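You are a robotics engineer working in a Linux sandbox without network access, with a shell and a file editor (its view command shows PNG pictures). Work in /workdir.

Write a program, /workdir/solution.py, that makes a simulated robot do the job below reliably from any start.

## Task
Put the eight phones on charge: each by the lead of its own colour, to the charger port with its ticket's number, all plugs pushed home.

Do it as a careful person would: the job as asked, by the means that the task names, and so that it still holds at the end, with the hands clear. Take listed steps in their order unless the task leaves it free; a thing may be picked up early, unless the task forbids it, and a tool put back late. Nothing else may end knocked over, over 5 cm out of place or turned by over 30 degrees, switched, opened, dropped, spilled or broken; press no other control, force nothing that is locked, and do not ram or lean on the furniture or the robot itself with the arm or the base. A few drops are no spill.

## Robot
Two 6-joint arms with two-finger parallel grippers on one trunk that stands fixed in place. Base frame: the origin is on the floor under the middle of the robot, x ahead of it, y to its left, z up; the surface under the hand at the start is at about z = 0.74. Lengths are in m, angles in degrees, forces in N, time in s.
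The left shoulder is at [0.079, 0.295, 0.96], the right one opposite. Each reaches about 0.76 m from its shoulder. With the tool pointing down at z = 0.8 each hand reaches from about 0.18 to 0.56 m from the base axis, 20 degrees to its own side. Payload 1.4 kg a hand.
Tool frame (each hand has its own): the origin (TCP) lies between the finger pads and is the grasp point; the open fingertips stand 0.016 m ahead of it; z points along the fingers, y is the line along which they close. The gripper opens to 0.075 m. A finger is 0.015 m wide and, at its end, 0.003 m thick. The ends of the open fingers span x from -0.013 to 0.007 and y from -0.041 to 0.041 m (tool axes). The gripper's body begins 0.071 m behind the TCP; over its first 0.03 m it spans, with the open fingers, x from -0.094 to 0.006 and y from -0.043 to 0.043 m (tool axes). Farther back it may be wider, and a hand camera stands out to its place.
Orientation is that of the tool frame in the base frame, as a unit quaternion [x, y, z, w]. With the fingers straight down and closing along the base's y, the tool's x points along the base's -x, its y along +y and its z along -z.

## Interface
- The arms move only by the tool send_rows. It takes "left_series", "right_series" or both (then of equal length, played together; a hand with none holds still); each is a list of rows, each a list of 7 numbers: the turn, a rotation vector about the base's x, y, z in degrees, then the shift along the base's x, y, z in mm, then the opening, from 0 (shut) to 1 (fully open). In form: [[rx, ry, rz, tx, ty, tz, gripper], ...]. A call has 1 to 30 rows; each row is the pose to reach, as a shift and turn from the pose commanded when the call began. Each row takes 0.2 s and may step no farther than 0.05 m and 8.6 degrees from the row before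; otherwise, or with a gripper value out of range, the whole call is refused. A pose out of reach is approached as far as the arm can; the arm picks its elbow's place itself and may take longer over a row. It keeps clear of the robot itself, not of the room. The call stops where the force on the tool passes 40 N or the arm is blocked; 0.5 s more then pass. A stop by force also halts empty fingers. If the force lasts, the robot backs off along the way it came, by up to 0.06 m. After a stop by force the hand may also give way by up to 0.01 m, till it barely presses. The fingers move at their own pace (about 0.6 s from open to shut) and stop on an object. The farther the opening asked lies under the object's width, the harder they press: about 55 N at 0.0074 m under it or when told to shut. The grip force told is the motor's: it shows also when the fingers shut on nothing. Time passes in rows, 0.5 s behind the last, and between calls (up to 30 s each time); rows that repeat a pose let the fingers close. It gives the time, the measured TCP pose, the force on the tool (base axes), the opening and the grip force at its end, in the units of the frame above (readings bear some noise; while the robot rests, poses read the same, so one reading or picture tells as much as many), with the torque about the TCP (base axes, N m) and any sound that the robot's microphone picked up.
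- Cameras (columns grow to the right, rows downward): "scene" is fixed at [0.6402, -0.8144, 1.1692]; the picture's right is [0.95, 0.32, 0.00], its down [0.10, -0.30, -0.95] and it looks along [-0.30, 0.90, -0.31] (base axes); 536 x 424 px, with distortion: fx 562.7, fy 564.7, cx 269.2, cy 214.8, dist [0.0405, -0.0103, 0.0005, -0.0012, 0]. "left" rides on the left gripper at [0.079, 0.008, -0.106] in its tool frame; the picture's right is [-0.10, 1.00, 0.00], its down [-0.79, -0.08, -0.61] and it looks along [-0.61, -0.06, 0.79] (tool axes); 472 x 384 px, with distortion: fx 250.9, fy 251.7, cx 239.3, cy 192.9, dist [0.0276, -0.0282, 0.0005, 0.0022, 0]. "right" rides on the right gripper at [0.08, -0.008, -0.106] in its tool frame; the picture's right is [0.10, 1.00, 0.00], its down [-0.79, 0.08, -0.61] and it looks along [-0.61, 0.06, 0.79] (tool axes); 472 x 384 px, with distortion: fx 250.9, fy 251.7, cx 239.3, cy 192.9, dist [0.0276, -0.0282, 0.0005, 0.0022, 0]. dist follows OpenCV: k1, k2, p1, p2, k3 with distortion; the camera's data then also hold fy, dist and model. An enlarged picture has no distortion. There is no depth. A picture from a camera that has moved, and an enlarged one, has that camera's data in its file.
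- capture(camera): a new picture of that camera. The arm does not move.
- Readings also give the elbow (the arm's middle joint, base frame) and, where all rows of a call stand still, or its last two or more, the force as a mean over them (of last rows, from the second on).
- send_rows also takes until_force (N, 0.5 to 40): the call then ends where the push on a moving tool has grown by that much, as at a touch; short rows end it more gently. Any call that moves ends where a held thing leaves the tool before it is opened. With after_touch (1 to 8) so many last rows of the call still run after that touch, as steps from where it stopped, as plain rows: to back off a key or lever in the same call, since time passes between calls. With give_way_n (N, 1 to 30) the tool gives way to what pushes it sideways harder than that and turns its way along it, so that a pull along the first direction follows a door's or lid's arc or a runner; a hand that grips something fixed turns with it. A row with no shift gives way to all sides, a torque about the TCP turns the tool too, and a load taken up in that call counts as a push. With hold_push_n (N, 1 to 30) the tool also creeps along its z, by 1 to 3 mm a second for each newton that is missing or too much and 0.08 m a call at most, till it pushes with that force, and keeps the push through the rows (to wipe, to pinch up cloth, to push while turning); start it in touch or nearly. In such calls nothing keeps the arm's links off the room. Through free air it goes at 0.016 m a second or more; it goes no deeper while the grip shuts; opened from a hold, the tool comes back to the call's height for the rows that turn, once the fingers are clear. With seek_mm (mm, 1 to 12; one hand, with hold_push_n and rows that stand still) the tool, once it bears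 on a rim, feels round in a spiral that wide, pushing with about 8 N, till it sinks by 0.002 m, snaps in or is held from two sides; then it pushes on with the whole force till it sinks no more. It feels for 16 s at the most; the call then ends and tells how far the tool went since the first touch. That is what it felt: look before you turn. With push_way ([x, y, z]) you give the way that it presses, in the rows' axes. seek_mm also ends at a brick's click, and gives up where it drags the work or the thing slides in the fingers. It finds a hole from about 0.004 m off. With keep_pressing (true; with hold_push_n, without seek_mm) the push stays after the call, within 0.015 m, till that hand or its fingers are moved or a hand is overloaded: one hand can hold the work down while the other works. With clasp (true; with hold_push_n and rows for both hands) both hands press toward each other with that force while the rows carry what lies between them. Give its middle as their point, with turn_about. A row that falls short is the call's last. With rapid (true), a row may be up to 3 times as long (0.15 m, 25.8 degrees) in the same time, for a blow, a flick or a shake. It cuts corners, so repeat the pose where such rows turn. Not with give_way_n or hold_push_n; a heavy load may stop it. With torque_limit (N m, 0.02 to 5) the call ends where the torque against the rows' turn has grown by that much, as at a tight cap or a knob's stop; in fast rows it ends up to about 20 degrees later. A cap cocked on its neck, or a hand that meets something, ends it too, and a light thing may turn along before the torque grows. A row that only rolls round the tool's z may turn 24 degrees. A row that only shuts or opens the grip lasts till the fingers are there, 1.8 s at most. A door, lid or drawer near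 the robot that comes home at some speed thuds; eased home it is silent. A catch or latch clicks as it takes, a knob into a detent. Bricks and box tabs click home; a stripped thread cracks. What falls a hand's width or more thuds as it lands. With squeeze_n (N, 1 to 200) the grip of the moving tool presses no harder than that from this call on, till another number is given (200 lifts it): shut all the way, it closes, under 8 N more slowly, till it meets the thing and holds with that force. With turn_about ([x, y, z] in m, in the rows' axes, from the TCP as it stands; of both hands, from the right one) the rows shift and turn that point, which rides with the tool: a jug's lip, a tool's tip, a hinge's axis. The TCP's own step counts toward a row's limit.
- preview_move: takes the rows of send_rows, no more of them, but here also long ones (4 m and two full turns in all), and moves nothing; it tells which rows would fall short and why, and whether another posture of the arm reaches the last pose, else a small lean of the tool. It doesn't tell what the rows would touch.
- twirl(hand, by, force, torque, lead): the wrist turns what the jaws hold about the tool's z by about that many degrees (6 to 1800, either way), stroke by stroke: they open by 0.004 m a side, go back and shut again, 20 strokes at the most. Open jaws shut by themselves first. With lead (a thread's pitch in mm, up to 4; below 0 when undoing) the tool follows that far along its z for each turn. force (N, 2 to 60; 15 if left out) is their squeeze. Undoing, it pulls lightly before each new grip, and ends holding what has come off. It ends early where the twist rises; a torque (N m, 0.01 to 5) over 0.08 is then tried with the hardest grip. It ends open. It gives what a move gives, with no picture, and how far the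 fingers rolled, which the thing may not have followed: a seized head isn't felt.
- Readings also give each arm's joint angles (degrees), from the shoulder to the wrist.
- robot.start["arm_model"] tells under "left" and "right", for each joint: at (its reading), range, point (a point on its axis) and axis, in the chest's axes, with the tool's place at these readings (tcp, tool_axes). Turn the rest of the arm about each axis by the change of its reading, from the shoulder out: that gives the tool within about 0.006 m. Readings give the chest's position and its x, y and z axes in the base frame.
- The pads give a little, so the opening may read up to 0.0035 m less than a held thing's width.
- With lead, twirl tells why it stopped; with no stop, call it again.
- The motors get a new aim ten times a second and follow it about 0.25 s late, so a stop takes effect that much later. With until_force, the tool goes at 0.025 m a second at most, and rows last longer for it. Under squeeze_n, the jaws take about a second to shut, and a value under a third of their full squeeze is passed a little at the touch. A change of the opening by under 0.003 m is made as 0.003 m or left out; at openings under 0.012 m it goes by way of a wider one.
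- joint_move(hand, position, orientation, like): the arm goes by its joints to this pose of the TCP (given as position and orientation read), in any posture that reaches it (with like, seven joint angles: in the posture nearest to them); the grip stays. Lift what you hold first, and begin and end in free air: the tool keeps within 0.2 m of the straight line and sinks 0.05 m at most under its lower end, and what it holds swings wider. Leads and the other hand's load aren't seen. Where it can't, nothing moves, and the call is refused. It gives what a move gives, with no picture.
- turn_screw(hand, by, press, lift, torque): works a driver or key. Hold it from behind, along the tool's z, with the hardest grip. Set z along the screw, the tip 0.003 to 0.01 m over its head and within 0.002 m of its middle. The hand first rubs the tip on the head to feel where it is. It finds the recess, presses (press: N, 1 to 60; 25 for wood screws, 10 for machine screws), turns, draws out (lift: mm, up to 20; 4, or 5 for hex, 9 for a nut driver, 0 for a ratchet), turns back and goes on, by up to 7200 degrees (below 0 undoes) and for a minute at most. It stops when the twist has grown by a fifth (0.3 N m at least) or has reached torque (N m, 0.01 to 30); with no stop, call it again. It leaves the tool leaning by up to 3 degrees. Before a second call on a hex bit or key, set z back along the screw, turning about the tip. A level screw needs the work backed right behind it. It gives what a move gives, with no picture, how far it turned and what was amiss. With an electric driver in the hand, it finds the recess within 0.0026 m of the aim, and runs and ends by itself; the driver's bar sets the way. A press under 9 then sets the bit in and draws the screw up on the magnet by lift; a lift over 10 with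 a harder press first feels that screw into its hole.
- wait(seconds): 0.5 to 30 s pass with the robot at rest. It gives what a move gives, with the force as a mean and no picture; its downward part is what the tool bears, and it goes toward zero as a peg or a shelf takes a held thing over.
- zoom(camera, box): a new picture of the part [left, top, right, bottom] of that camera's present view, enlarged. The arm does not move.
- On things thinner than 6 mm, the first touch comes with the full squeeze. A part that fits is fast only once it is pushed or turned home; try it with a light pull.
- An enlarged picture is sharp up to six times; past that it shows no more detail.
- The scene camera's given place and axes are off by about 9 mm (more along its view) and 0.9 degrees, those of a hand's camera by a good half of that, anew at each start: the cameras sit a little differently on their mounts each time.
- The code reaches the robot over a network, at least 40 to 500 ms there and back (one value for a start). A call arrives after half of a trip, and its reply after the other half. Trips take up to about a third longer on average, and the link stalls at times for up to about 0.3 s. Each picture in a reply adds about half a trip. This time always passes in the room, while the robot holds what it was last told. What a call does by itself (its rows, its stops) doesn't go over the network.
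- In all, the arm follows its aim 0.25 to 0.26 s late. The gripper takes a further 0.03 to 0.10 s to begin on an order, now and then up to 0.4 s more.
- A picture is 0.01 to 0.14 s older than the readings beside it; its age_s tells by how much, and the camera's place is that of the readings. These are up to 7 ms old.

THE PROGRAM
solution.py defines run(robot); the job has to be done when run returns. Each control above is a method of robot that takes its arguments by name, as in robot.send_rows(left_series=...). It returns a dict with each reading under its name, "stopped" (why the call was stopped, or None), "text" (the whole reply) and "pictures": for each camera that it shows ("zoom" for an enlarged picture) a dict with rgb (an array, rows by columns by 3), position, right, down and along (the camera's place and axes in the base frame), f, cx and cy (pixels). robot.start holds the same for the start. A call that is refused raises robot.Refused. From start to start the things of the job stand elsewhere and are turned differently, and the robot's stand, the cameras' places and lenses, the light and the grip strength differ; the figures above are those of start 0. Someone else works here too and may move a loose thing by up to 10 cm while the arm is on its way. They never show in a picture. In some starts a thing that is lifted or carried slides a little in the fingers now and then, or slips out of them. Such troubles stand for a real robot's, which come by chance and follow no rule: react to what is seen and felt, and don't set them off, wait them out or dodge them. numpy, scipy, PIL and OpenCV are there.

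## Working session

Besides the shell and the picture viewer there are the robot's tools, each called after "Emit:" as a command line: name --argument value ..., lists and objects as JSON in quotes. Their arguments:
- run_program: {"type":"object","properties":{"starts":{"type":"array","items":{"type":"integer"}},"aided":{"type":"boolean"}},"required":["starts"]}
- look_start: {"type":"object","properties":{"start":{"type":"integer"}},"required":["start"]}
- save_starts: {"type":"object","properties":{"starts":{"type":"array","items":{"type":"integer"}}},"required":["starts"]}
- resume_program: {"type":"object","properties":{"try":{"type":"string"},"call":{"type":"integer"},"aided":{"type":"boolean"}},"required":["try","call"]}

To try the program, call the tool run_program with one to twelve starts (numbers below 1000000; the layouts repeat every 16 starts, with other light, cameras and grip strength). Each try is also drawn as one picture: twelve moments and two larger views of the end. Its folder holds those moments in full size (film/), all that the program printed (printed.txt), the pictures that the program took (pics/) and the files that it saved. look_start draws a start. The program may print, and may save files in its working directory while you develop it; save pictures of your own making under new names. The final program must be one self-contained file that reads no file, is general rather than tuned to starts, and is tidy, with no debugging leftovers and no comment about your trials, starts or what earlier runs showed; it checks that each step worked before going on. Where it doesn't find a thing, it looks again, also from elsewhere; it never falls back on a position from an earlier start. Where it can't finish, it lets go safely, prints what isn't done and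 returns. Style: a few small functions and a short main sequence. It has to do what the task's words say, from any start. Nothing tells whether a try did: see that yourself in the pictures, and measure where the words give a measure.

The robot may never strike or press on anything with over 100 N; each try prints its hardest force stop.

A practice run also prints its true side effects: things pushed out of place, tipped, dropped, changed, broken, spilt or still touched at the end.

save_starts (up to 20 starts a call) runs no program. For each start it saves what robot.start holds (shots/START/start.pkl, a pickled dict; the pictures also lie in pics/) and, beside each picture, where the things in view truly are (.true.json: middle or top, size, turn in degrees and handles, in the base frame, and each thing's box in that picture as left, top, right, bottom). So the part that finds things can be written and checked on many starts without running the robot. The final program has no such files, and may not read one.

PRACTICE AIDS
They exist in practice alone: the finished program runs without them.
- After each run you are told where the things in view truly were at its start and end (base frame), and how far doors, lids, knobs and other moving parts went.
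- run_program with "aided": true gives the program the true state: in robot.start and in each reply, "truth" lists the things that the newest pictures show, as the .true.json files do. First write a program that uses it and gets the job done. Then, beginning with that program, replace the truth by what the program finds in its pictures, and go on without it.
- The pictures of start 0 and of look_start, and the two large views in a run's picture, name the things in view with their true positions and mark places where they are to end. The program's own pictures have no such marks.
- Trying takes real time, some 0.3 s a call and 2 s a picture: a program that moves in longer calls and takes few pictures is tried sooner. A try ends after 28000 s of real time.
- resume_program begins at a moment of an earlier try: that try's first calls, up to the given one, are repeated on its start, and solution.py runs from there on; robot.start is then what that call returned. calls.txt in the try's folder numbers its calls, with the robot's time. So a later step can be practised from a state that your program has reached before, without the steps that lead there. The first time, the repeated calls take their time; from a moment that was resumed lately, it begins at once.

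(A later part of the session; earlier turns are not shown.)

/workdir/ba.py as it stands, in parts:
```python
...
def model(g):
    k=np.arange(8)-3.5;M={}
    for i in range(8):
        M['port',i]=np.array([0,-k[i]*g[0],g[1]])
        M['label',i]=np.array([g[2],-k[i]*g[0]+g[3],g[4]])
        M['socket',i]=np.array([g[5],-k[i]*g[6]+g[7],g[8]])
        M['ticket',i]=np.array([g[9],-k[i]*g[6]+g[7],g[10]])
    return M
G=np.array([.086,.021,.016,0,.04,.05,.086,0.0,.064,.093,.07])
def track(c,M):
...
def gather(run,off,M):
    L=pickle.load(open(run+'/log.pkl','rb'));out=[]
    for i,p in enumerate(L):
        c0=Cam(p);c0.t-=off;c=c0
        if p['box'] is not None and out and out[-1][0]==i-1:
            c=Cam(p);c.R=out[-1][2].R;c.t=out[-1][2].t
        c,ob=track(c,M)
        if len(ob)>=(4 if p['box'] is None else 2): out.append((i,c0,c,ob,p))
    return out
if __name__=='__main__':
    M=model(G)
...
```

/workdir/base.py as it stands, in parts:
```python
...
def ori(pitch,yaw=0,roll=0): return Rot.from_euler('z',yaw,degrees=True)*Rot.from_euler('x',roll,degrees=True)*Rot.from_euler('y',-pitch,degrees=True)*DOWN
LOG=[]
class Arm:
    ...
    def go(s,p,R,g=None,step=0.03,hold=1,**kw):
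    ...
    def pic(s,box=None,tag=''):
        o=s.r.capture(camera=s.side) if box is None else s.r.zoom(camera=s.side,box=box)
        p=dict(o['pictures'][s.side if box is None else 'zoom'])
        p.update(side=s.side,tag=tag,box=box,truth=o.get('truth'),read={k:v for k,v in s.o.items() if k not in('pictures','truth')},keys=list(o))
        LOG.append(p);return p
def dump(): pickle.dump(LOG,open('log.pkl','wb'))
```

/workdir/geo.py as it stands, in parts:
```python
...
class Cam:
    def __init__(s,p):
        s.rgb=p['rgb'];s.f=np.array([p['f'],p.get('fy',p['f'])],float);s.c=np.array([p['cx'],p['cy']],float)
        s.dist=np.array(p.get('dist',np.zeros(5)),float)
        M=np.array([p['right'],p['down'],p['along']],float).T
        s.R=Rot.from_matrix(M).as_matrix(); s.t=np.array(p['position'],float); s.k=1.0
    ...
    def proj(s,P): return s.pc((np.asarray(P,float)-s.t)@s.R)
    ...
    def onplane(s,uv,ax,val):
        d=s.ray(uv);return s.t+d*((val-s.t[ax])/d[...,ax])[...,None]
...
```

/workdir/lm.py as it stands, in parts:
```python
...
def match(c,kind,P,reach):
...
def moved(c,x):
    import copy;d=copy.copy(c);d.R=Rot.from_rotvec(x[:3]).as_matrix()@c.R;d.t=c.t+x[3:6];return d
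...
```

View /workdir/v/a.png

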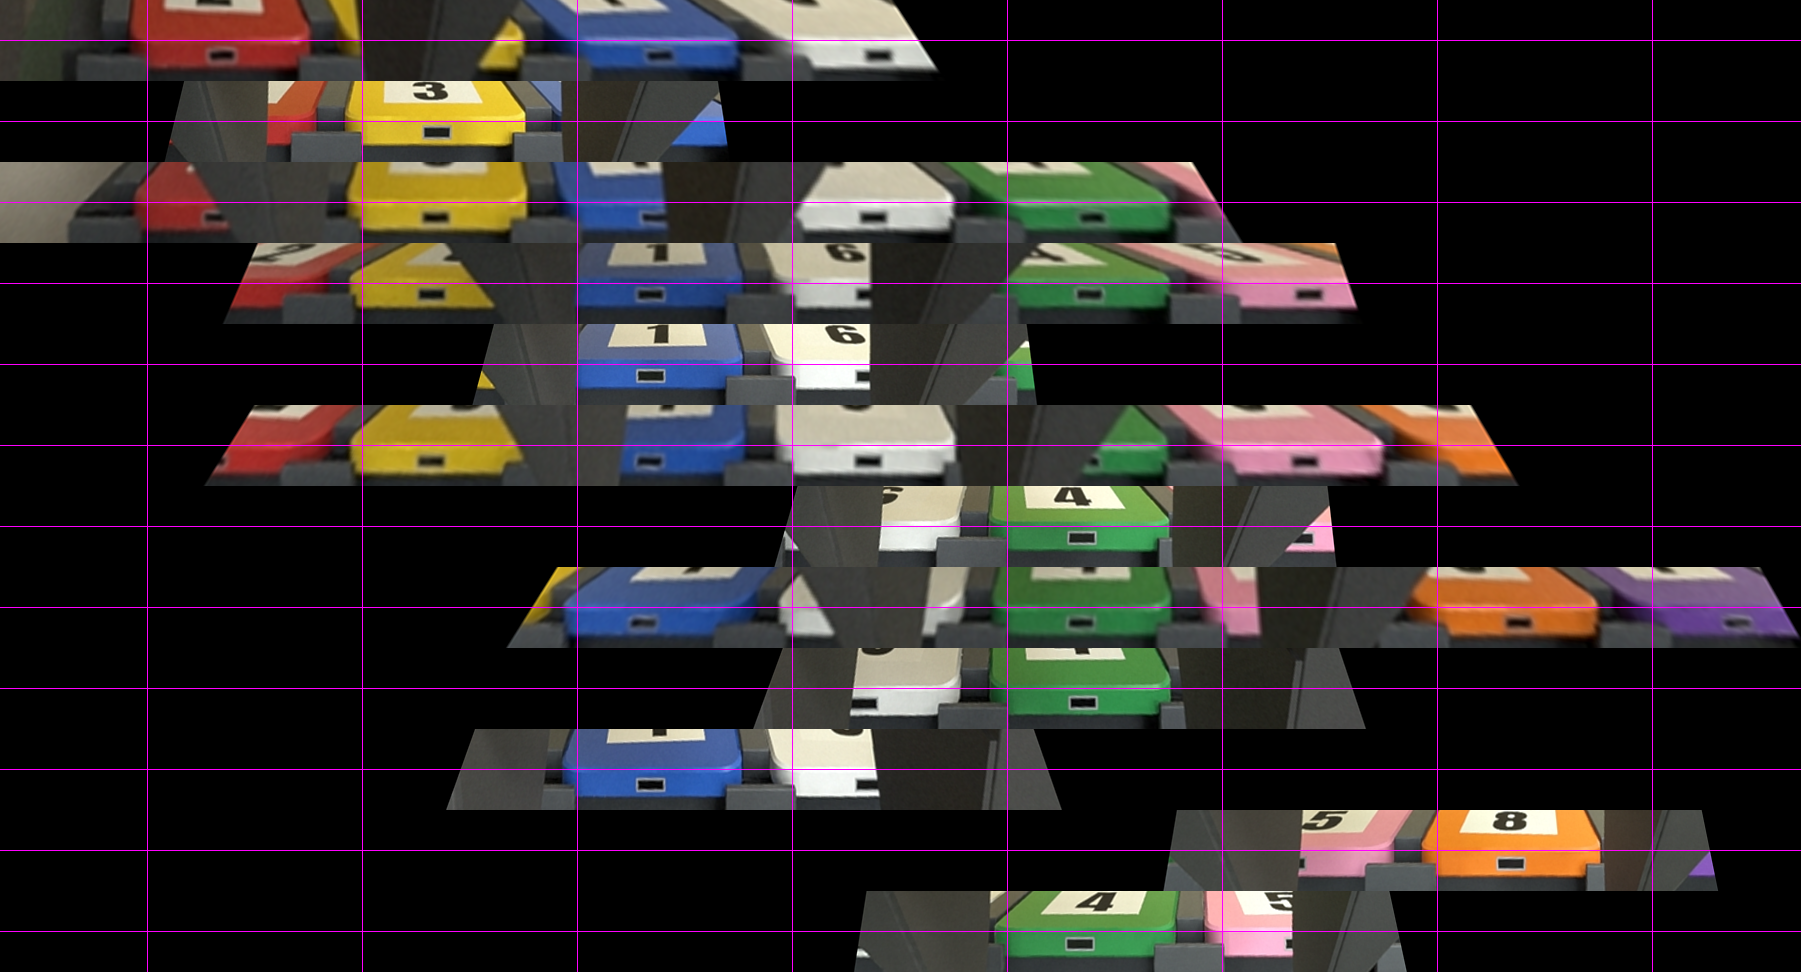

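```bash
cd /workdir; python3 - <<'E'
s=open('/workdir/ba.py').read()
s=s.replace("G=np.array([.086,.021,.016,0,.04,.05,.086,0.0,.064,.093,.07])","G=np.array([.086,.021,.016,0,.04,.046,.086,-0.03,.060,.090,.066])")
s=s[:s.index("if __name__")]
s+='''
def rough(run):
    L=pickle.load(open(run+'/log.pkl','rb'));pts=[]
    for p in L[:12]:
        if p['box'] is not None: continue
        c=Cam(p)
        for y in np.arange(-.3,.5,.04):
            r=match(c,'label',np.array([.54,y,.775]),.04)
            if r and r[1]>.85: pts.append(c.onplane(r[0],2,.775))
    pts=np.array(pts);return np.array([np.median(pts[:,0])-.016,pts[:,1].max()-3.5*.086,.74])
if __name__=='__main__':
    M=model(G)
    for run in sys.argv[1:]:
        off=rough(run);print(off)
        out=gather(run,off,M)
        for i,c0,c,ob,p in out[::3]:
            e=[np.linalg.norm(c.proj(M[k])-v[0]) for k,v in ob.items()]
            print(i,p['side'],p['box'] is not None,np.round((c.t-c0.t)*1e3,1),np.round(Rot.from_matrix(c.R@c0.R.T).as_rotvec(degrees=True),1),' '.join(k[0][0]+str(k[1])+':%d'%(100*v[1]) for k,v in ob.items()),'%.2f'%np.mean(e))
        pickle.dump(out,open(run+'/ob.pkl','wb'))
'''
open('/workdir/ba.py','w').write(s)
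E
time python3 ba.py runs/004_start0 runs/004_start13
cat > ba2.py <<'E'
from ba import *
import copy
for run in sys.argv[1:]:
  for side in ('left','right'):
    out=[o for o in pickle.load(open(run+'/ob.pkl','rb')) if o[4]['side']==side]
    groups=[];
    for o in out:
        if groups and o[4]['box'] is not None and groups[-1][-1][0]==o[0]-1: groups[-1].append(o)
        else: groups.append([o])
    groups=[g for g in groups if sum(len(o[3]) for o in g)>=7]
    if len(groups)<3: continue
    def res(x,show=False):
        g=G+x[:11];M=model(g);r=[x[:2]*1e6];E={}
        for n,gr in enumerate(groups):
            c=moved(gr[0][2],x[12+6*n:18+6*n])
            for o in gr:
                d=copy.copy(o[2]);d.R=c.R;d.t=c.t;d.k=1+x[11]
                ks=list(o[3]);e=d.proj(np.array([M[k] for k in ks]))-np.array([o[3][k][0] for k in ks])
                r.append((e*np.array([1 if o[3][k][1]>.85 else .2 for k in ks])[:,None]*np.array([.5 if k[0]=='ticket' else 1 for k in ks])[:,None]).ravel()/.2)
                for k,ee in zip(ks,e): E.setdefault((k[0],o[4]['box'] is not None),[]).append(ee)
        if show:
            for k,v in sorted(E.items()): print('  ',k,len(v),np.median(v,0).round(2),(1.48*np.median(np.abs(v),0)).round(2))
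        return np.concatenate(r)
    r=least_squares(res,np.zeros(12+6*len(groups)),loss='soft_l1',x_scale=1e-2,max_nfev=30)
    print(run,side,len(groups),((G+r.x[:11])*1e3).round(2),'f',1+r.x[11]);res(r.x,True)
E
time python3 ba2.py runs/004_start0 runs/004_start13
```

```text
[0.5404 0.1332 0.74  ]
0 left False [12.5  3.9  6.9] [-0.5  3.  -0.7] p0:97 l0:95 s0:96 t0:89 p1:95 l1:93 s1:97 p2:93 l2:93 s2:98 t2:85 0.52
3 left False [11.7  1.7  6.2] [ 0.5  2.9 -1. ] p0:96 l0:93 p1:97 l1:92 s1:97 t1:96 p2:96 p3:95 l3:92 s3:96 0.29
6 left False [12.5 -0.3  6.6] [ 1.7  3.  -1.1] p1:95 l1:91 s1:97 p2:95 l2:92 s2:96 t2:90 p3:94 l3:94 p4:95 l4:92 s4:96 p5:93 l5:80 s5:97 t5:86 0.52
9 left False [14.2 -2.7  5.9] [ 2.7  2.9 -1.1] s2:98 p3:95 l3:95 p4:94 l4:95 s4:95 t4:93 p5:94 l5:82 p6:94 l6:93 s6:98 t6:83 0.48
14 left False [ 4.   5.2 -6.6] [ 5.1  4.2 -1.7] s3:96 p4:92 l4:88 p5:93 s5:96 p6:92 l6:88 0.45
17 left True [10.9 -4.   9.4] [ 2.9  3.  -1.4] p5:94 l5:93 s5:96 0.39
22 left False [15.2 -1.1 14.2] [ 1.2  2.9 -1.2] s0:96 p1:92 l1:92 p2:88 s2:96 t2:88 p3:91 l3:93 p4:92 p5:89 l5:94 s5:96 0.37
26 left True [13.   2.3 13.4] [ 0.2  2.6 -1.3] p1:95 l1:89 s1:95 t1:94 0.62
30 left False [13.7 10.2  8.2] [ 0.2  2.8 -0.9] p1:80 p2:91 l2:76 p3:88 l3:92 p4:76 l4:90 s4:93 l5:77 0.33
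33 left False [3.5 4.2 4. ] [-1.   0.8 -3.3] p0:92 l0:84 p2:94 l2:87 0.37
38 left False [ 2.9 -3.1 19.7] [0.7 2.5 0.5] p3:95 l3:91 p4:92 l4:89 0.16
47 right False [ 19.4 -25.4   8.4] [1.1 0.6 2.2] p4:93 l4:91 s4:94 p5:94 l5:95 p6:95 l6:95 s6:97 t6:92 p7:94 l7:87 s7:97 0.38
50 right False [ 20.1 -19.7   5.9] [0.8 0.8 2.1] s2:96 p3:93 l3:93 p4:95 l4:78 s4:94 t4:93 p5:94 l5:94 p6:96 l6:94 s6:98 0.37
54 right True [ 22.9 -14.1   5.7] [0.4 1.  0.9] p4:95 l4:92 s4:95 t4:87 p5:94 l5:78 0.56
57 right False [ 23.9 -16.6   7.5] [1.6 0.9 1.4] p2:90 s2:97 p3:94 l3:82 p4:95 l4:87 s4:92 t4:93 p5:96 l5:93 p6:92 l6:84 0.43
61 right True [ 19.2 -21.4   7. ] [1.4 0.2 0.8] s5:77 p6:95 l6:92 s6:96 t6:84 0.71
[0.4907 0.1183 0.74  ]
44 right False [15.6 15.8  4.8] [-0.4 -0.2 -0.6] s5:97 p6:93 l6:94 p7:90 l7:93 s7:92 t7:81 0.32
47 right False [15.7 18.3  2.2] [-0.2 -0.4 -0.1] p4:85 l4:78 s4:96 p5:93 l5:92 s5:95 p6:93 l6:92 s6:96 p7:94 l7:92 s7:92 t7:86 0.57
50 right False [16.4 25.3  0.8] [-0.6 -0.  -0.4] s2:97 t2:82 p3:93 l3:94 p4:89 l4:93 s4:95 t4:90 p5:91 l5:93 s5:95 0.62
53 right False [18.7 26.7  2.4] [-0.6  0.3 -0.5] p2:89 l2:94 s2:91 p3:93 l3:95 s3:95 p4:93 l4:94 p5:91 l5:93 s5:97 0.34
57 right False [16.9 27.5  3.5] [-0.7 -0.2 -0.4] s2:93 p3:93 l3:94 p4:92 l4:92 s4:96 t4:88 p5:95 l5:93 s5:96 0.48
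61 right True [20.5 20.   7.9] [-0.5  1.4 -0.4] p5:87 l5:85 s5:95 p6:86 l6:83 0.34
64 right True [14.8 18.7  4.9] [-1.1 -0.9 -1.2] l6:89 s6:95 t6:86 l7:88 1.32
69 right False [14.5 17.7  1.5] [-0.1 -0.2 -0.2] s5:96 p6:90 l6:76 p7:91 l7:93 s7:88 t7:88 0.65
72 right False [15.  14.2  3.1] [-0.1 -0.1 -0.6] p5:91 l5:94 s6:96 t6:91 p7:92 l7:93 0.38
76 right False [13.7 14.7  5.3] [-0.3 -0.1 -0.6] s4:95 t4:83 p5:94 l5:95 p7:93 0.29
runs/004_start0 left 16 [ 86.    21.    15.75  -0.05  39.83  46.34  86.02 -29.34  60.2   87.54  66.19] f 1.0009930328845125
   ('label', False) 54 [0.02 0.06] [0.13 0.13]
   ('label', True) 11 [-0.05 -0.32] [0.08 0.54]
   ('port', False) 67 [0.05 0.03] [0.1  0.14]
   ('port', True) 16 [-0.11 -0.14] [0.16 0.22]
   ('socket', False) 44 [0.03 0.05] [0.1  0.09]
   ('socket', True) 10 [-0.09 -0.2 ] [0.18 0.31]
   ('ticket', False) 18 [0.14 0.11] [0.24 0.26]
   ('ticket', True) 8 [-0.09 -0.24] [0.36 0.36]
runs/004_start0 right 7 [ 86.    21.    15.79  -0.05  39.92  46.45  86.01 -29.31  60.24  88.88  66.  ] f 1.0179315323772615
   ('label', False) 27 [0.04 0.11] [0.14 0.17]
   ('label', True) 9 [-0.1  -0.37] [0.25 0.55]
   ('port', False) 30 [0.08 0.11] [0.14 0.16]
   ('port', True) 9 [-0.13 -0.18] [0.19 0.26]
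   ('socket', False) 20 [0.  0.1] [0.1  0.15]
   ('socket', True) 6 [-0.05 -0.27] [0.2 0.4]
   ('ticket', False) 12 [0.15 0.27] [0.25 0.4 ]
   ('ticket', True) 5 [ 0.06 -0.39] [0.13 0.57]
runs/004_start13 right 15 [ 86.    21.    15.82  -0.02  39.97  46.2   85.97 -29.36  60.39  87.56  66.61] f 1.002428011976315
   ('label', False) 47 [0.06 0.05] [0.19 0.11]
   ('label', True) 11 [-0.1  -0.16] [0.33 0.41]
   ('port', False) 47 [0. 0.] [0.08 0.08]
   ('port', True) 3 [-0.06 -0.19] [0.12 0.33]
   ('socket', False) 51 [0.01 0.02] [0.08 0.07]
   ('socket', True) 8 [-0.08 -0.23] [0.24 0.34]
   ('ticket', False) 13 [0.38 0.12] [0.59 0.39]
   ('ticket', True) 3 [-0.14 -0.71] [0.55 1.06]
real	0m36.740s
user	0m33.905s
sys	0m2.275s

real	0m8.843s
user	0m13.693s
sys	0m0.123s
```

```bash
cd /workdir; cat > t.py <<'E'
from geo import *
ims=[]
for run in('runs/004_start0','runs/004_start13'):
    L=pickle.load(open(run+'/log.pkl','rb'))
    F=[p for p in L if p['tag']=='fingers' and p['side']=='left']
    print([(p['read']['left_width'],p['f'],p['cx'],p['cy'],p['rgb'].shape) for p in F])
    ims.append(np.hstack([cv2.resize(p['rgb'],(472,384))[::-1,::-1] for p in [F[6],F[1],F[5],F[7]]]))
cv2.imwrite('v/a.png',np.vstack(ims)[:,:,::-1])
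E
python3 t.py
```

```text
[(0.0751, 250.9, 239.3, 192.9, (384, 472, 3)), (0.0751, 660.0, 234.5, 191.2, (383, 472, 3)), (0.045, 250.9, 239.3, 192.9, (384, 472, 3)), (0.045, 660.0, 234.5, 191.2, (383, 472, 3)), (0.023, 250.9, 239.3, 192.9, (384, 472, 3)), (0.023, 660.0, 234.5, 191.2, (383, 472, 3)), (0.0, 250.9, 239.3, 192.9, (384, 472, 3)), (0.0, 660.0, 234.5, 191.2, (383, 472, 3))]
[(0.0749, 250.9, 239.3, 192.9, (384, 472, 3)), (0.0749, 660.0, 234.5, 191.2, (383, 472, 3)), (0.0449, 250.9, 239.3, 192.9, (384, 472, 3)), (0.0449, 660.0, 234.5, 191.2, (383, 472, 3)), (0.023, 250.9, 239.3, 192.9, (384, 472, 3)), (0.023, 660.0, 234.5, 191.2, (383, 472, 3)), (0.0, 250.9, 239.3, 192.9, (384, 472, 3)), (0.0, 660.0, 234.5, 191.2, (383, 472, 3))]
```

View /workdir/v/a.png

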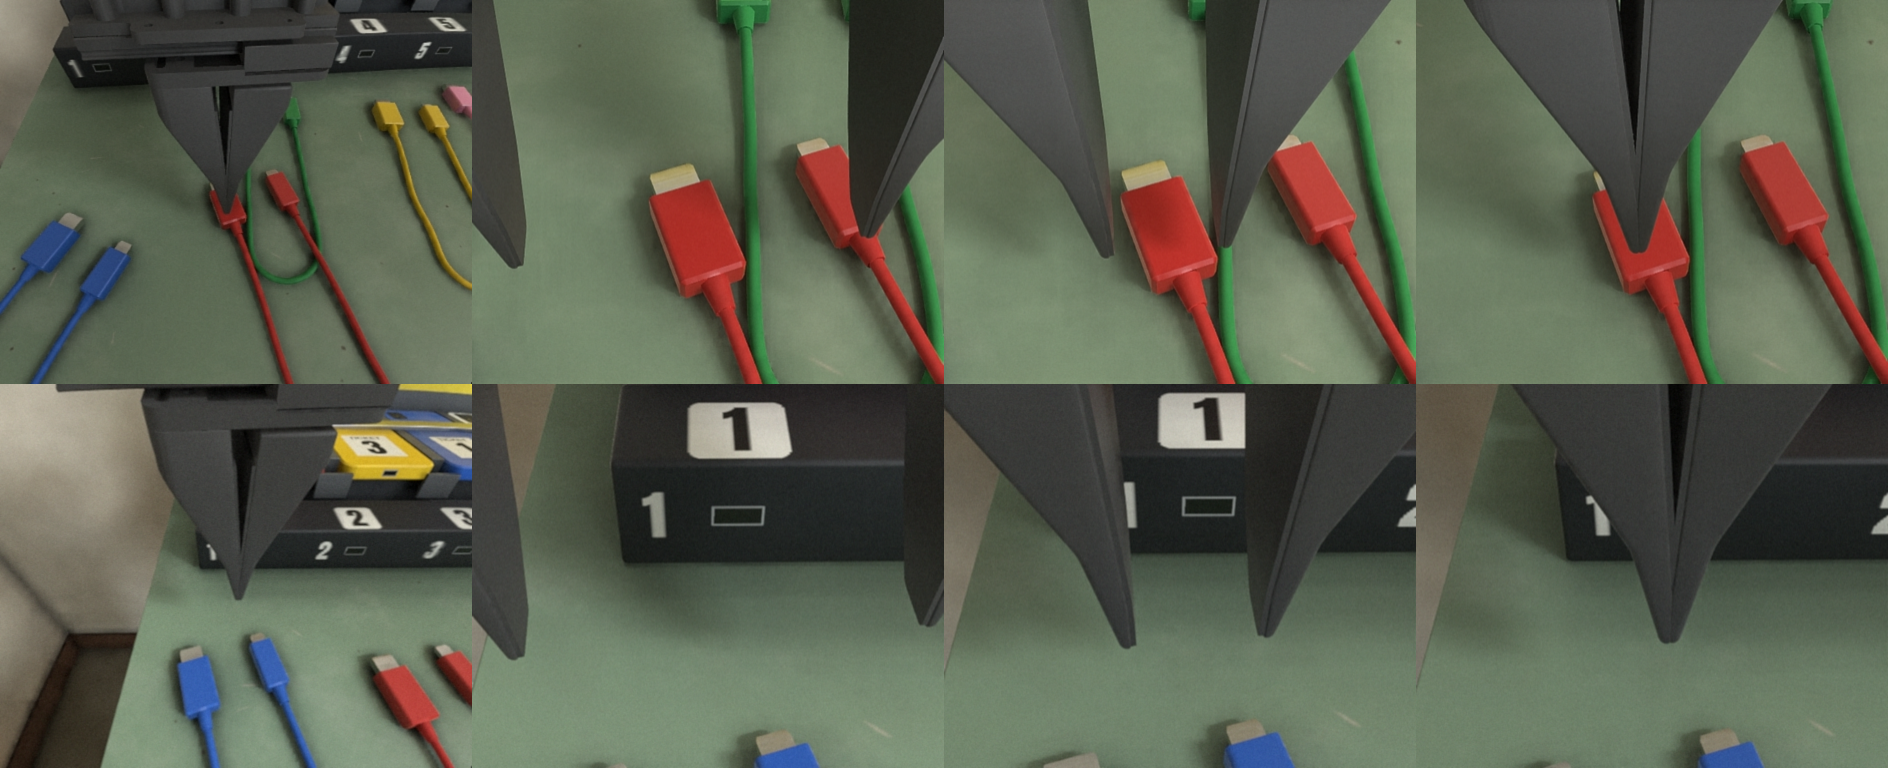

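```bash
cd /workdir; sed -i "s/s.c=np.array(\[p\['cx'\],p\['cy'\]\],float)/s.c=np.array([p['cx'],p['cy']],float)-0.5/" geo.py
sed -i "s/^G=np.array.*/G=np.array([.086,.021,.0158,0,.0399,.0463,.086,-0.02935,.0603,.0877,.0663])/" ba.py
python3 - <<'E'
s=open('/workdir/ba.py').read()
s=s.replace("""        c,ob=track(c,M)
        if len(ob)>=""","""        best=track(c,M)
        if len(best[1])<5 and p['box'] is None:
            for dy in (-.03,.03):
                t=track(moved(c,np.array([0,0,0,0,dy,0])),M)
                if len(t[1])>len(best[1]): best=t
        c,ob=best
        if len(ob)>=""")
open('/workdir/ba.py','w').write(s)
E
python3 ba.py runs/004_start0 runs/004_start13 | cut -c1-150 | tail -32;  python3 ba2.py runs/004_start0 runs/004_start13
```

```text
[0.5388 0.1339 0.74  ]
0 left False [11.1  4.6  6.5] [-0.5  3.1 -0.8] p0:97 l0:95 s0:97 t0:89 p1:96 l1:93 s1:97 p2:94 l2:93 s2:97 t2:85 0.12
3 left False [10.1  2.1  6.3] [ 0.5  3.1 -1. ] p0:96 l0:93 p1:97 l1:93 s1:97 t1:97 p2:97 p3:96 l3:93 s3:96 0.10
6 left False [10.5  0.2  6.1] [ 1.7  3.  -1.1] p1:97 l1:91 s1:97 p2:94 l2:91 s2:96 t2:91 p3:94 l3:94 p4:95 l4:92 s4:96 p5:93 l5:80 s5:96 t5:87 0.27
9 left False [12.2 -2.4  5.3] [ 2.7  2.8 -1.1] s2:98 p3:96 l3:95 p4:94 l4:95 s4:95 t4:95 p5:95 l5:82 p6:96 l6:93 s6:98 t6:84 0.12
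14 left False [ 1.3  4.8 -8.3] [ 5.2  3.9 -1.6] s3:96 p4:92 l4:87 p5:93 s5:96 p6:92 l6:88 0.27
17 left True [ 6.3 -3.   5.6] [ 2.6  1.9 -1.3] p5:96 l5:90 s5:96 p6:75 0.12
22 left False [13.1 -0.9 14. ] [ 1.2  2.9 -1.2] s0:96 p1:94 l1:92 p2:87 s2:97 t2:89 p3:91 l3:93 p4:92 p5:88 l5:94 s5:96 0.11
26 left True [13.4  3.9 13.3] [-0.2  3.  -1.3] p1:96 l1:90 s1:96 t1:92 0.19
30 left False [12.1 11.1  8.3] [ 0.3  2.9 -1. ] p1:80 p2:92 l2:76 p3:89 l3:92 p4:75 l4:90 s4:90 l5:77 0.21
33 left False [3.5 3.1 3.8] [-1.  1. -3.] p0:90 l0:85 p2:95 l2:87 0.29
40 left False [ 3.3 -1.6 17.6] [0.5 2.4 0.1] p3:95 l3:91 p4:92 l4:88 0.15
47 right False [ 17.6 -25.3   7.7] [1.1 0.5 2.3] p4:94 l4:91 s4:94 p5:95 l5:95 p6:95 l6:95 s6:98 t6:93 p7:94 l7:87 s7:97 0.16
50 right False [ 18.2 -19.6   5.3] [0.8 0.8 2.1] s2:96 p3:96 l3:93 p4:97 l4:78 s4:94 t4:95 p5:95 l5:93 p6:97 l6:94 s6:98 0.10
54 right True [ 22.  -16.2   6.3] [0.8 1.3 1.4] p4:96 l4:92 s4:95 t4:88 p5:95 l5:78 0.25
57 right False [ 21.6 -16.3   6.7] [1.6 0.7 1.4] p2:89 s2:97 p3:93 l3:82 p4:96 l4:87 s4:92 t4:94 p5:96 l5:93 p6:93 l6:83 0.20
61 right True [ 18.  -25.    6.1] [2.1 0.2 1.6] s5:77 p6:96 l6:92 s6:96 t6:86 0.22
72 right False [ 13.9 -27.9   6. ] [1.6 0.3 1.3] s4:96 t4:81 p5:93 s6:98 p7:94 l7:95 s7:97 0.20
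[ 0.4937 -0.001   0.74  ]
8 left False [37.5  1.1 -3.1] [0.1 2.7 4.4] p0:88 l0:94 s0:97 p1:92 l1:93 s1:95 t1:89 p2:90 l2:94 s2:96 p3:83 l3:92 s3:96 t3:91 0.10
16 left False [41.1 -4.7 -6.5] [0.8 2.6 4. ] p2:78 l2:93 s2:97 p3:90 l3:93 s3:94 t3:89 p4:83 l4:93 s4:96 0.14
45 right True [ 19.  -18.3   4.4] [-0.2 -0.1 -0.5] l6:91 s6:89 0.05
48 right True [ 18.8 -14.9   2. ] [-0.2 -0.3 -0.2] l4:89 s4:93 l5:91 s5:93 0.08
51 right True [19.9 -8.9  1.9] [-0.5  0.5 -0.3] l3:91 s3:90 t3:87 0.22
54 right True [20.5 -7.   1. ] [-0.6 -0.1 -0.5] l2:92 s2:92 l3:89 0.08
58 right True [22.6 -4.9  4.5] [-1.   0.8 -0.7] p3:89 l3:90 s3:92 t3:85 0.31
62 right False [ 17.8 -17.9   4.1] [-0.1 -0.2 -0.4] p4:95 l4:76 s5:96 p6:95 l6:91 0.26
66 right False [ 18.6 -23.1   4.7] [-0.2 -0.8 -0.5] s5:97 t5:88 p6:93 l6:93 s6:91 0.15
70 right False [ 19.7 -21.5   1.7] [-0.1 -0.5 -0.2] s0:96 s1:96 l2:90 p3:82 l3:78 s4:97 p5:92 l5:95 s5:96 t5:89 0.26
73 right False [ 17.  -19.6   1.5] [-0.3 -0.2 -0.4] s3:97 t3:80 p4:94 l4:92 s4:81 p5:91 s5:97 t5:88 p6:91 l6:94 s6:92 0.20
78 right False [ 15.7 -19.2   3.4] [-0.4 -0.6 -0.5] s3:95 t3:91 p4:96 l4:92 s4:97 0.16
runs/004_start0 left 16 [ 86.    21.    15.8   -0.06  39.86  46.38  86.01 -29.35  60.21  87.69  66.27] f 0.9999188580285472
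   ('label', False) 53 [-0.02  0.03] [0.09 0.06]
   ('label', True) 11 [ 0.06 -0.12] [0.1  0.25]
   ('port', False) 67 [-0.01 -0.01] [0.06 0.07]
   ('port', True) 17 [-0.    0.02] [0.06 0.08]
   ('socket', False) 44 [0.01 0.01] [0.07 0.05]
   ('socket', True) 10 [-0.   -0.01] [0.1  0.04]
   ('ticket', False) 19 [0.08 0.12] [0.24 0.19]
   ('ticket', True) 8 [-0.04 -0.31] [0.32 0.45]
runs/004_start0 right 10 [ 86.    21.    15.65  -0.06  40.03  46.15  85.97 -29.36  60.51  88.15  66.54] f 1.0103877555894443
   ('label', False) 34 [-0.    0.03] [0.13 0.09]
   ('label', True) 10 [ 0.06 -0.11] [0.25 0.22]
   ('port', False) 38 [ 0.01 -0.01] [0.08 0.07]
   ('port', True) 11 [-0.03  0.01] [0.06 0.06]
   ('socket', False) 29 [-0.01  0.02] [0.06 0.06]
   ('socket', True) 7 [ 0.04 -0.05] [0.09 0.07]
   ('ticket', False) 16 [0.03 0.17] [0.16 0.26]
   ('ticket', True) 6 [ 0.14 -0.41] [0.21 0.77]
runs/004_start13 left 4 [ 86.    21.    15.9   -0.02  39.77  46.43  86.03 -29.4   60.16  88.19  66.11] f 1.0005944012482013
   ('label', False) 15 [-0.01  0.02] [0.09 0.07]
   ('port', False) 15 [ 0.01 -0.04] [0.04 0.15]
   ('socket', False) 14 [-0.04  0.  ] [0.07 0.03]
   ('ticket', False) 5 [ 0.17 -0.  ] [0.3  0.08]
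runs/004_start13 right 14 [ 86.    21.    15.86  -0.04  39.9   46.31  85.97 -29.35  60.25  88.    66.34] f 1.0023233008371923
   ('label', False) 45 [ 0.02 -0.03] [0.12 0.08]
   ('label', True) 11 [0.04 0.04] [0.33 0.09]
   ('port', False) 45 [-0.01  0.  ] [0.06 0.05]
   ('port', True) 3 [0.03 0.04] [0.05 0.06]
   ('socket', False) 50 [-0.02  0.01] [0.09 0.04]
   ('socket', True) 8 [-0.01 -0.02] [0.12 0.08]
   ('ticket', False) 18 [0.29 0.19] [0.54 0.3 ]
   ('ticket', True) 3 [ 0.09 -0.73] [1.05 1.13]
```

```bash
cd /workdir; cat > kin.py <<'E'
from geo import *
J=[0,1,3,4,5,6]
def fk(am,q):
    R=np.eye(3);t=np.array([0,0,.96]);ax=[];pt=[]
    for j,qq in zip(J,q):
        a=np.array(am['axis'][j],float);a/=np.linalg.norm(a);p=np.array(am['point'][j])
        ax.append(R@a);pt.append(R@p+t)
        Rj=Rot.from_rotvec(a*np.radians(qq-am['at'][j])).as_matrix()
        t=t+R@(p-Rj@p);R=R@Rj
    return R@np.array(am['tcp'])+t,R@Rot.from_matrix(np.array(am['tool_axes']).T).as_matrix(),np.array(ax),np.array(pt)
E
cat > t.py <<'E'
from ba import *
from kin import *
for run,st,side in(('runs/004_start0',0,'left'),('runs/004_start0',0,'right'),('runs/004_start13',13,'right')):
  am=pickle.load(open(f'shots/{st}/start.pkl','rb'))['arm_model'][side]
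  out=[o for o in pickle.load(open(run+'/ob.pkl','rb')) if o[4]['side']==side and o[4]['box'] is None and len(o[3])>=6]
  D=[]
  for i,c0,c,ob,p in out:
    q=np.array(p['read'][side+'_joint angles'])[J];P,R,ax,pt=fk(am,q)
    c0=Cam(p);D.append((i,c0,c,ax,pt,P,R,np.array(p['read'][side+'_position'])-P))
  print(run,side,len(D),'fk err',np.abs(np.array([d[-1] for d in D])).max(0))
  for usesag in (0,1):
    def res(x,show=False):
        r=[x[:6]/np.radians(2)*.5,x[6:9]/.01*.5,x[9:12]/.01*.5,x[15:16]/.003,x[16:]/.05*.5]
        Rr=Rot.from_rotvec([0,0,x[12]]).as_matrix();tr=np.array([.53+x[13],.1+x[14],.74+x[15]])
        for i,c0,c,ax,pt,P,R,_ in D:
            com=[pt[2],pt[3],(pt[5]+P)/2];m=[1,1,1.2]
            tau=np.array([sum(mm*np.cross(cc-pt[j],[0,0,-1])@ax[j] for k,(mm,cc) in enumerate(zip(m,com)) if j<=[1,2,9][k]) for j in range(6)])
            dq=x[:6]+usesag*x[16:22]*tau*np.array([0,1,1,4,4,0])
            w=dq@ax;v=sum(d*np.cross(a,c0.t-o) for d,a,o in zip(dq,ax,pt))
            Rp=Rot.from_rotvec(w).as_matrix()@c0.R@Rot.from_rotvec(x[6:9]).as_matrix();tp=c0.t+v+c0.R@x[9:12]
            ew=Rot.from_matrix(Rr@c.R@Rp.T).as_rotvec();et=Rr@c.t+tr-tp
            etip=et+np.cross(ew,P-c0.t)
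            r+= [ew/np.radians(.2),etip/.001]
            if show: print('   ',i,np.degrees(ew).round(2),(etip*1e3).round(1))
        return np.concatenate(r)
    s=least_squares(res,np.zeros(22),x_scale=1e-2,loss='soft_l1');x=s.x
    print(' dq',np.degrees(x[:6]).round(2),'mount',np.degrees(x[6:9]).round(2),(x[9:12]*1e3).round(1),'rack',np.degrees(x[12]).round(2),x[13:16],'sag',x[16:].round(3),'cost',s.cost)
    if usesag: res(x,True)
E
python3 t.py
```

```text
runs/004_start0 left 16 fk err [0.0005 0.0007 0.0007]
 dq [13.1   2.12 -3.15  4.7   0.34 -1.87] mount [-0.62  0.59 -0.12] [ -5.9  -0.5 -10.5] rack -13.15 [-0.0549 -0.0706 -0.0014] sag [ 0. -0. -0. -0. -0. -0.] cost 85.22159443229553
 dq [14.04 -1.29  0.43  5.41  0.35 -1.26] mount [-0.55  0.22  0.36] [-3.2 -5.4 -8.6] rack -14.09 [-0.0616 -0.076   0.001 ] sag [-0.     0.037 -0.115  0.047  0.01  -0.   ] cost 69.80628545246807
    0 [0.06 0.01 0.  ] [ 0.6 -0.3 -0.1]
    2 [-0.1   0.27  0.17] [0.5 0.7 0.4]
    3 [-0.08 -0.22 -0.18] [-0.8 -0.3 -0.5]
    5 [-0.    0.14  0.12] [-0.9  0.5 -0.5]
    6 [-0.13 -0.27 -0.28] [-0.9  0.1 -0.4]
    8 [0.16 0.13 0.14] [0.3 1.3 0.3]
    9 [-0.1  -0.13 -0.24] [ 0.3 -0.2 -0.1]
    11 [ 0.16 -0.09  0.07] [ 1.6 -1.   1.2]
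    14 [ 2.09  0.8  -0.44] [ -4.6  11.  -13.3]
    16 [-0.22 -0.31 -0.  ] [ 0.5 -0.   0.1]
    19 [ 0.09  0.03 -0.03] [ 0.8 -1.8  1.2]
    22 [0.11 0.18 0.07] [-0.4 -0.4  0.5]
    25 [-0.24 -0.42  0.05] [-0.5  0.5 -1.1]
    28 [-0.08 -0.13  0.39] [0.7 1.2 0.8]
    30 [ 0.77 -0.03  0.1 ] [-0.2 -0.7 -0.7]
    34 [ 0.04 -0.01 -0.27] [-0.  -1.3  0.3]
runs/004_start0 right 10 fk err [0.0004 0.0003 0.0005]
 dq [-16.58   0.59   1.1   -1.94  -2.54  -1.68] mount [-0.92  0.29 -0.32] [ 6.3 -1.  -3.7] rack -15.48 [ 0.1065 -0.075  -0.0129] sag [-0.  0. -0.  0.  0. -0.] cost 32.80705110277816
 dq [-17.05  -4.37   3.37  -0.56  -0.99  -1.25] mount [-0.12  1.19  0.43] [ 7.2 -1.5 -3.7] rack -16.46 [ 0.108  -0.0832 -0.0006] sag [-0.     0.041 -0.055  0.038  0.013 -0.   ] cost 23.736011240362533
    46 [ 0.07  0.1  -0.02] [ 0.6 -2.1  1.9]
    47 [0.1  0.17 0.38] [0.3 1.1 0.4]
    49 [-0.09 -0.11 -0.01] [-0.3 -1.2  0.3]
    50 [0.05 0.05 0.3 ] [-0.5  1.4 -0.7]
    53 [-0.05  0.02 -0.07] [ 0.  -0.8 -0.9]
    55 [-0.   -0.07 -0.13] [ 1.3 -0.9  1. ]
    57 [0.06 0.07 0.1 ] [0.4 0.8 0.3]
    60 [-0.44 -0.26 -0.27] [-2.5  1.5 -0.9]
    63 [0.17 0.01 0.25] [-0.  -0.  -0.3]
    72 [-0.14 -0.07 -0.34] [-0.4 -0.1 -0.2]
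runs/004_start13 right 17 fk err [0.0003 0.0005 0.0005]
 dq [-16.96  -0.01   0.37  -0.05  -0.26   0.23] mount [-0.67 -0.06 -0.58] [-1.4 -2.5 -2.9] rack -16.47 [ 0.0262 -0.2136 -0.0041] sag [ 0.  0. -0.  0. -0.  0.] cost 41.867331518605674
 dq [-17.32  -3.58   2.4    0.82   0.14   0.19] mount [-0.5  -0.05 -0.14] [-1.4 -4.3 -1.3] rack -17.14 [ 0.0254 -0.2193  0.0019] sag [ 0.     0.03  -0.045  0.015  0.025  0.   ] cost 31.50026393775286
    44 [ 0.06 -0.01  0.1 ] [-0.2  0.4  1. ]
    46 [-0.07 -0.06 -0.16] [-0.2 -1.3  2.1]
    47 [-0.01 -0.16  0.24] [-1.1  0.5 -0.7]
    49 [-0.09  0.09 -0.19] [ 0.2 -0.7  1.1]
    50 [-0.12  0.03  0.03] [-0.9  0.9 -2.3]
    52 [-0.11 -0.12 -0.17] [ 0.3 -0.3  0.2]
    53 [-0.03 -0.01 -0.14] [ 0.4 -0.3 -1.1]
    55 [-0.03 -0.07 -0.19] [ 1.1 -0.3 -0.1]
    57 [ 0.05 -0.06  0.03] [-0.1  1.6  0.4]
    60 [0.03 0.19 0.01] [-0.3  0.6  0.3]
    63 [ 0.16 -0.32  0.11] [-0.4  0.1  1. ]
    69 [0.53 0.16 0.45] [ 0.6 -0.2 -1.2]
    70 [-0.04 -0.05  0.25] [ 1.   0.5 -0.8]
    71 [-0.19 -0.01 -0.01] [-0.5  0.4 -0. ]
    73 [0.11 0.09 0.16] [ 0.3 -0.9 -0.4]
    74 [ 0.17 -0.01 -0.01] [ 0.8 -1.2 -0.6]
    80 [-0.45 -0.   -0.54] [-1.4  0.2  0.7]
```

```bash
cd /workdir; cat base.py > solution.py; cat >> solution.py <<'E'
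def run(robot):
    A=Arm(robot,'left')
    A.go([0.40,0.21,0.92],ori(15))
    A.go([0.485,0.21,0.80],ori(25),hold=3); A.pic(tag='step')
    for d in ([0,0,0],[0,0,1],[0,0,1],[0,0,1],[0,0,1],[0,0,-1],[0,0,-1],[0,0,-1],[0,0,-1],[0,0,-1],[0,1,0],[0,1,0],[0,1,0],[0,1,0],[0,-1,0],[0,-1,0],[0,-1,0],[0,-1,0],[0,-1,0],[0,-1,0],[3,0,0],[3,0,0],[3,0,0],[-3,0,0],[-3,0,0],[-3,0,0]):
        A.go(A.p+np.array(d)*1e-3,A.R,hold=1); A.pic(tag='step')
    A.o=robot.wait(seconds=3); print(A.o['left_position']); A.pic(tag='step')
    for p,R in (([0.44,0.165,0.80],ori(0)),([0.445,0.165,0.785],ori(25)),([0.45,0.19,0.78],ori(30,45)),([0.45,0.15,0.78],ori(30,-50))):
        A.go([p[0],p[1],0.83],R); A.go(p,R,hold=2); A.pic(tag='plug'); A.pic([180,110,300,207],tag='plug')
    A.go([0.36,0.1,0.85],ori(0),0.2,hold=3)
    s=robot.start['pictures']['scene']
    v=np.array([0.36,0.1,0.86])-s['position'];u=s['cx']+s['f']*(v@s['right'])/(v@s['along']);w=s['cy']+s['f']*(v@s['down'])/(v@s['along'])
    o=robot.zoom(camera='scene',box=[int(u-45),int(w-45),int(u+69),int(w+45)]);LOG.append(dict(o['pictures']['zoom'],tag='side',read=A.o))
    dump()
E
```

```text
(no output)
```

Emit:
run_program --starts '[0]'

```text
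start 0: the program ran to its end; ended at 53 s after 75 calls; force stops 0; side effects: none; picture: runs/005_start0/film.png
truly, at the start (base frame, m): red charging lead middle [0.295, 0.291, 0.743]; red wide plug middle [0.373, 0.329, 0.745], turned -77.0 degrees; red slim plug middle [0.381, 0.29, 0.745], turned -77.0 degrees; yellow charging lead middle [0.359, 0.176, 0.742]; yellow wide plug middle [0.446, 0.183, 0.745], turned -99.0 degrees; yellow slim plug middle [0.439, 0.144, 0.744], turned -99.0 degrees; blue charging lead middle [0.275, 0.461, 0.742]; blue wide plug middle [0.358, 0.437, 0.745], turned -120.0 degrees; blue slim plug middle [0.337, 0.403, 0.744], turned -120.0 degrees; white charging lead middle [0.343, 0.011, 0.742]; white wide plug middle [0.429, 0.022, 0.745], turned -96.0 degrees; white slim plug middle [0.424, -0.018, 0.744], turned -96.0 degrees; green charging lead middle [0.379, 0.292, 0.742]; green wide plug middle [0.466, 0.304, 0.745], turned -95.0 degrees; green slim plug middle [0.461, 0.265, 0.744], turned -95.0 degrees; pink charging lead middle [0.376, 0.092, 0.742]
truly, at the end (base frame, m): red charging lead middle [0.295, 0.291, 0.743]; red wide plug middle [0.373, 0.329, 0.745], turned -77.0 degrees; red slim plug middle [0.381, 0.29, 0.745], turned -77.0 degrees; yellow charging lead middle [0.359, 0.176, 0.742]; yellow wide plug middle [0.446, 0.183, 0.745], turned -99.0 degrees; yellow slim plug middle [0.439, 0.144, 0.744], turned -99.0 degrees; blue charging lead middle [0.275, 0.461, 0.742]; blue wide plug middle [0.358, 0.437, 0.745], turned -120.0 degrees; blue slim plug middle [0.337, 0.403, 0.744], turned -120.0 degrees; white charging lead middle [0.343, 0.011, 0.742]; white wide plug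 middle [0.429, 0.022, 0.745], turned -96.0 degrees; white slim plug middle [0.424, -0.018, 0.744], turned -96.0 degrees; green charging lead middle [0.379, 0.292, 0.742]; green wide plug middle [0.466, 0.304, 0.745], turned -95.0 degrees; green slim plug middle [0.461, 0.265, 0.744], turned -95.0 degrees; pink charging lead middle [0.376, 0.092, 0.742]
5]
left [0.485 0.21  0.799] None err [-1.5 -0.7 -0.7] [-0.06  0.04 -0.25] [-0.3, -0.1, 0.6] 0.0751 [12.9, 33.6, 0.0, 105.2, 16.7, 95.3, 11.6]
left [0.485 0.209 0.799] None err [-0.1 -0.7 -0.2] [-0.17 -0.18 -0.27] [-1.2, -0.6, 0.6] 0.0751 [13.0, 33.7, 0.0, 105.0, 16.7, 95.3, 11.6]
left [0.485 0.208 0.799] None err [-1.4 -0.2 -0.6] [-0.06  0.04 -0.25] [1.1, -0.1, -0.7] 0.0751 [13.1, 33.7, 0.0, 105.1, 16.7, 95.3, 11.7]
left [0.488 0.208 0.799] None err [-1.2 -0.5  0.6] [-0.2  -0.18 -0.16] [-1.5, 0.8, 0.6] 0.0751 [13.1, 34.0, 0.0, 104.3, 17.0, 95.3, 11.7]
left [0.491 0.208 0.799] None err [-0.7 -0.3  0.9] [-0.22 -0.29 -0.05] [-2.0, -0.2, -0.4] 0.0751 [13.0, 34.5, 0.0, 103.4, 17.4, 95.3, 11.7]
left [0.494 0.208 0.799] None err [-0.9 -0.2  1.5] [-0.22 -0.41 -0.05] [-2.4, 0.2, 1.9] 0.0751 [12.8, 34.9, 0.0, 102.6, 17.7, 95.3, 11.7]
left [0.491 0.208 0.799] None err [-1.1  0.2 -0.6] [-0.09  0.04 -0.14] [1.7, 0.2, -0.4] 0.0751 [12.9, 34.8, 0.0, 103.2, 17.6, 95.3, 11.7]
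left [0.488 0.208 0.799] None err [-1.5 -0.4 -0.8] [-0.06  0.04 -0.25] [1.7, -0.4, -1.2] 0.0751 [13.1, 34.3, 0.0, 104.1, 17.3, 95.3, 11.8]
left [0.485 0.208 0.799] None err [-1.9 -0.5 -0.9] [-0.06  0.18 -0.25] [1.0, -0.3, -1.2] 0.0751 [13.2, 33.8, 0.0, 105.0, 17.0, 95.3, 11.8]
[0.4831, 0.2075, 0.7982]
left [0.44  0.165 0.83 ] None err [-1.6  0.6  1.5] [ 0.11 -0.46 -0.23] [-1.6, 0.6, -0.3] 0.0751 [17.8, 43.6, 0.0, 78.5, 57.5, 90.3, 17.6]
left [0.44  0.165 0.8  ] None err [-0.4 -0.7  1.5] [ 0.23 -0.34 -0.23] [-0.1, 0.6, 0.7] 0.0751 [17.9, 46.5, 0.0, 80.5, 52.6, 90.3, 17.7]
left [0.445 0.165 0.83 ] None err [-1.   0.1  0.8] [-0.02  0.04  0.11] [2.5, -1.0, -0.5] 0.0751 [20.9, 25.4, 0.0, 109.4, 21.7, 98.6, 19.2]
left [0.445 0.165 0.785] None err [ 0.6 -1.7  1.2] [-0.11 -0.07 -0.02] [1.1, -0.1, 0.4] 0.0751 [21.0, 31.4, 0.0, 112.4, 12.6, 98.6, 19.2]
left [0.45 0.19 0.83] None err [ 0.2  0.  -0.1] [-0.31 -0.09 -0.17] [-1.6, 0.4, -0.5] 0.0751 [21.5, 28.9, 0.0, 104.0, 33.8, 117.0, 63.1]
left [0.45 0.19 0.78] None err [-1.9  0.8  3.9] [-0.25  0.05 -0.13] [-1.0, 0.5, 0.8] 0.0751 [21.5, 34.1, 0.0, 107.9, 24.8, 117.0, 63.2]
left [0.45 0.15 0.83] None err [1.7 0.2 1.3] [ 0.15 -0.22  0.23] [0.3, 0.3, -0.1] 0.0751 [17.7, 25.5, 0.0, 110.5, 17.7, 74.7, -28.7]
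left [0.45 0.15 0.78] None err [0.  0.  0.4] [ 0.09 -0.23 -0.04] [0.8, 0.0, 0.2] 0.0751 [17.8, 32.1, 0.0, 114.3, 7.4, 74.7, -28.7]
left [0.36 0.1  0.85] None err [ 1.5  1.9 -0.2] [-0.23 -0.23 -0.11] [-0.4, 0.0, 0.0] 0.0149 [29.8, 32.6, 0.0, 92.5, 54.5, 90.0, 29.7]
```

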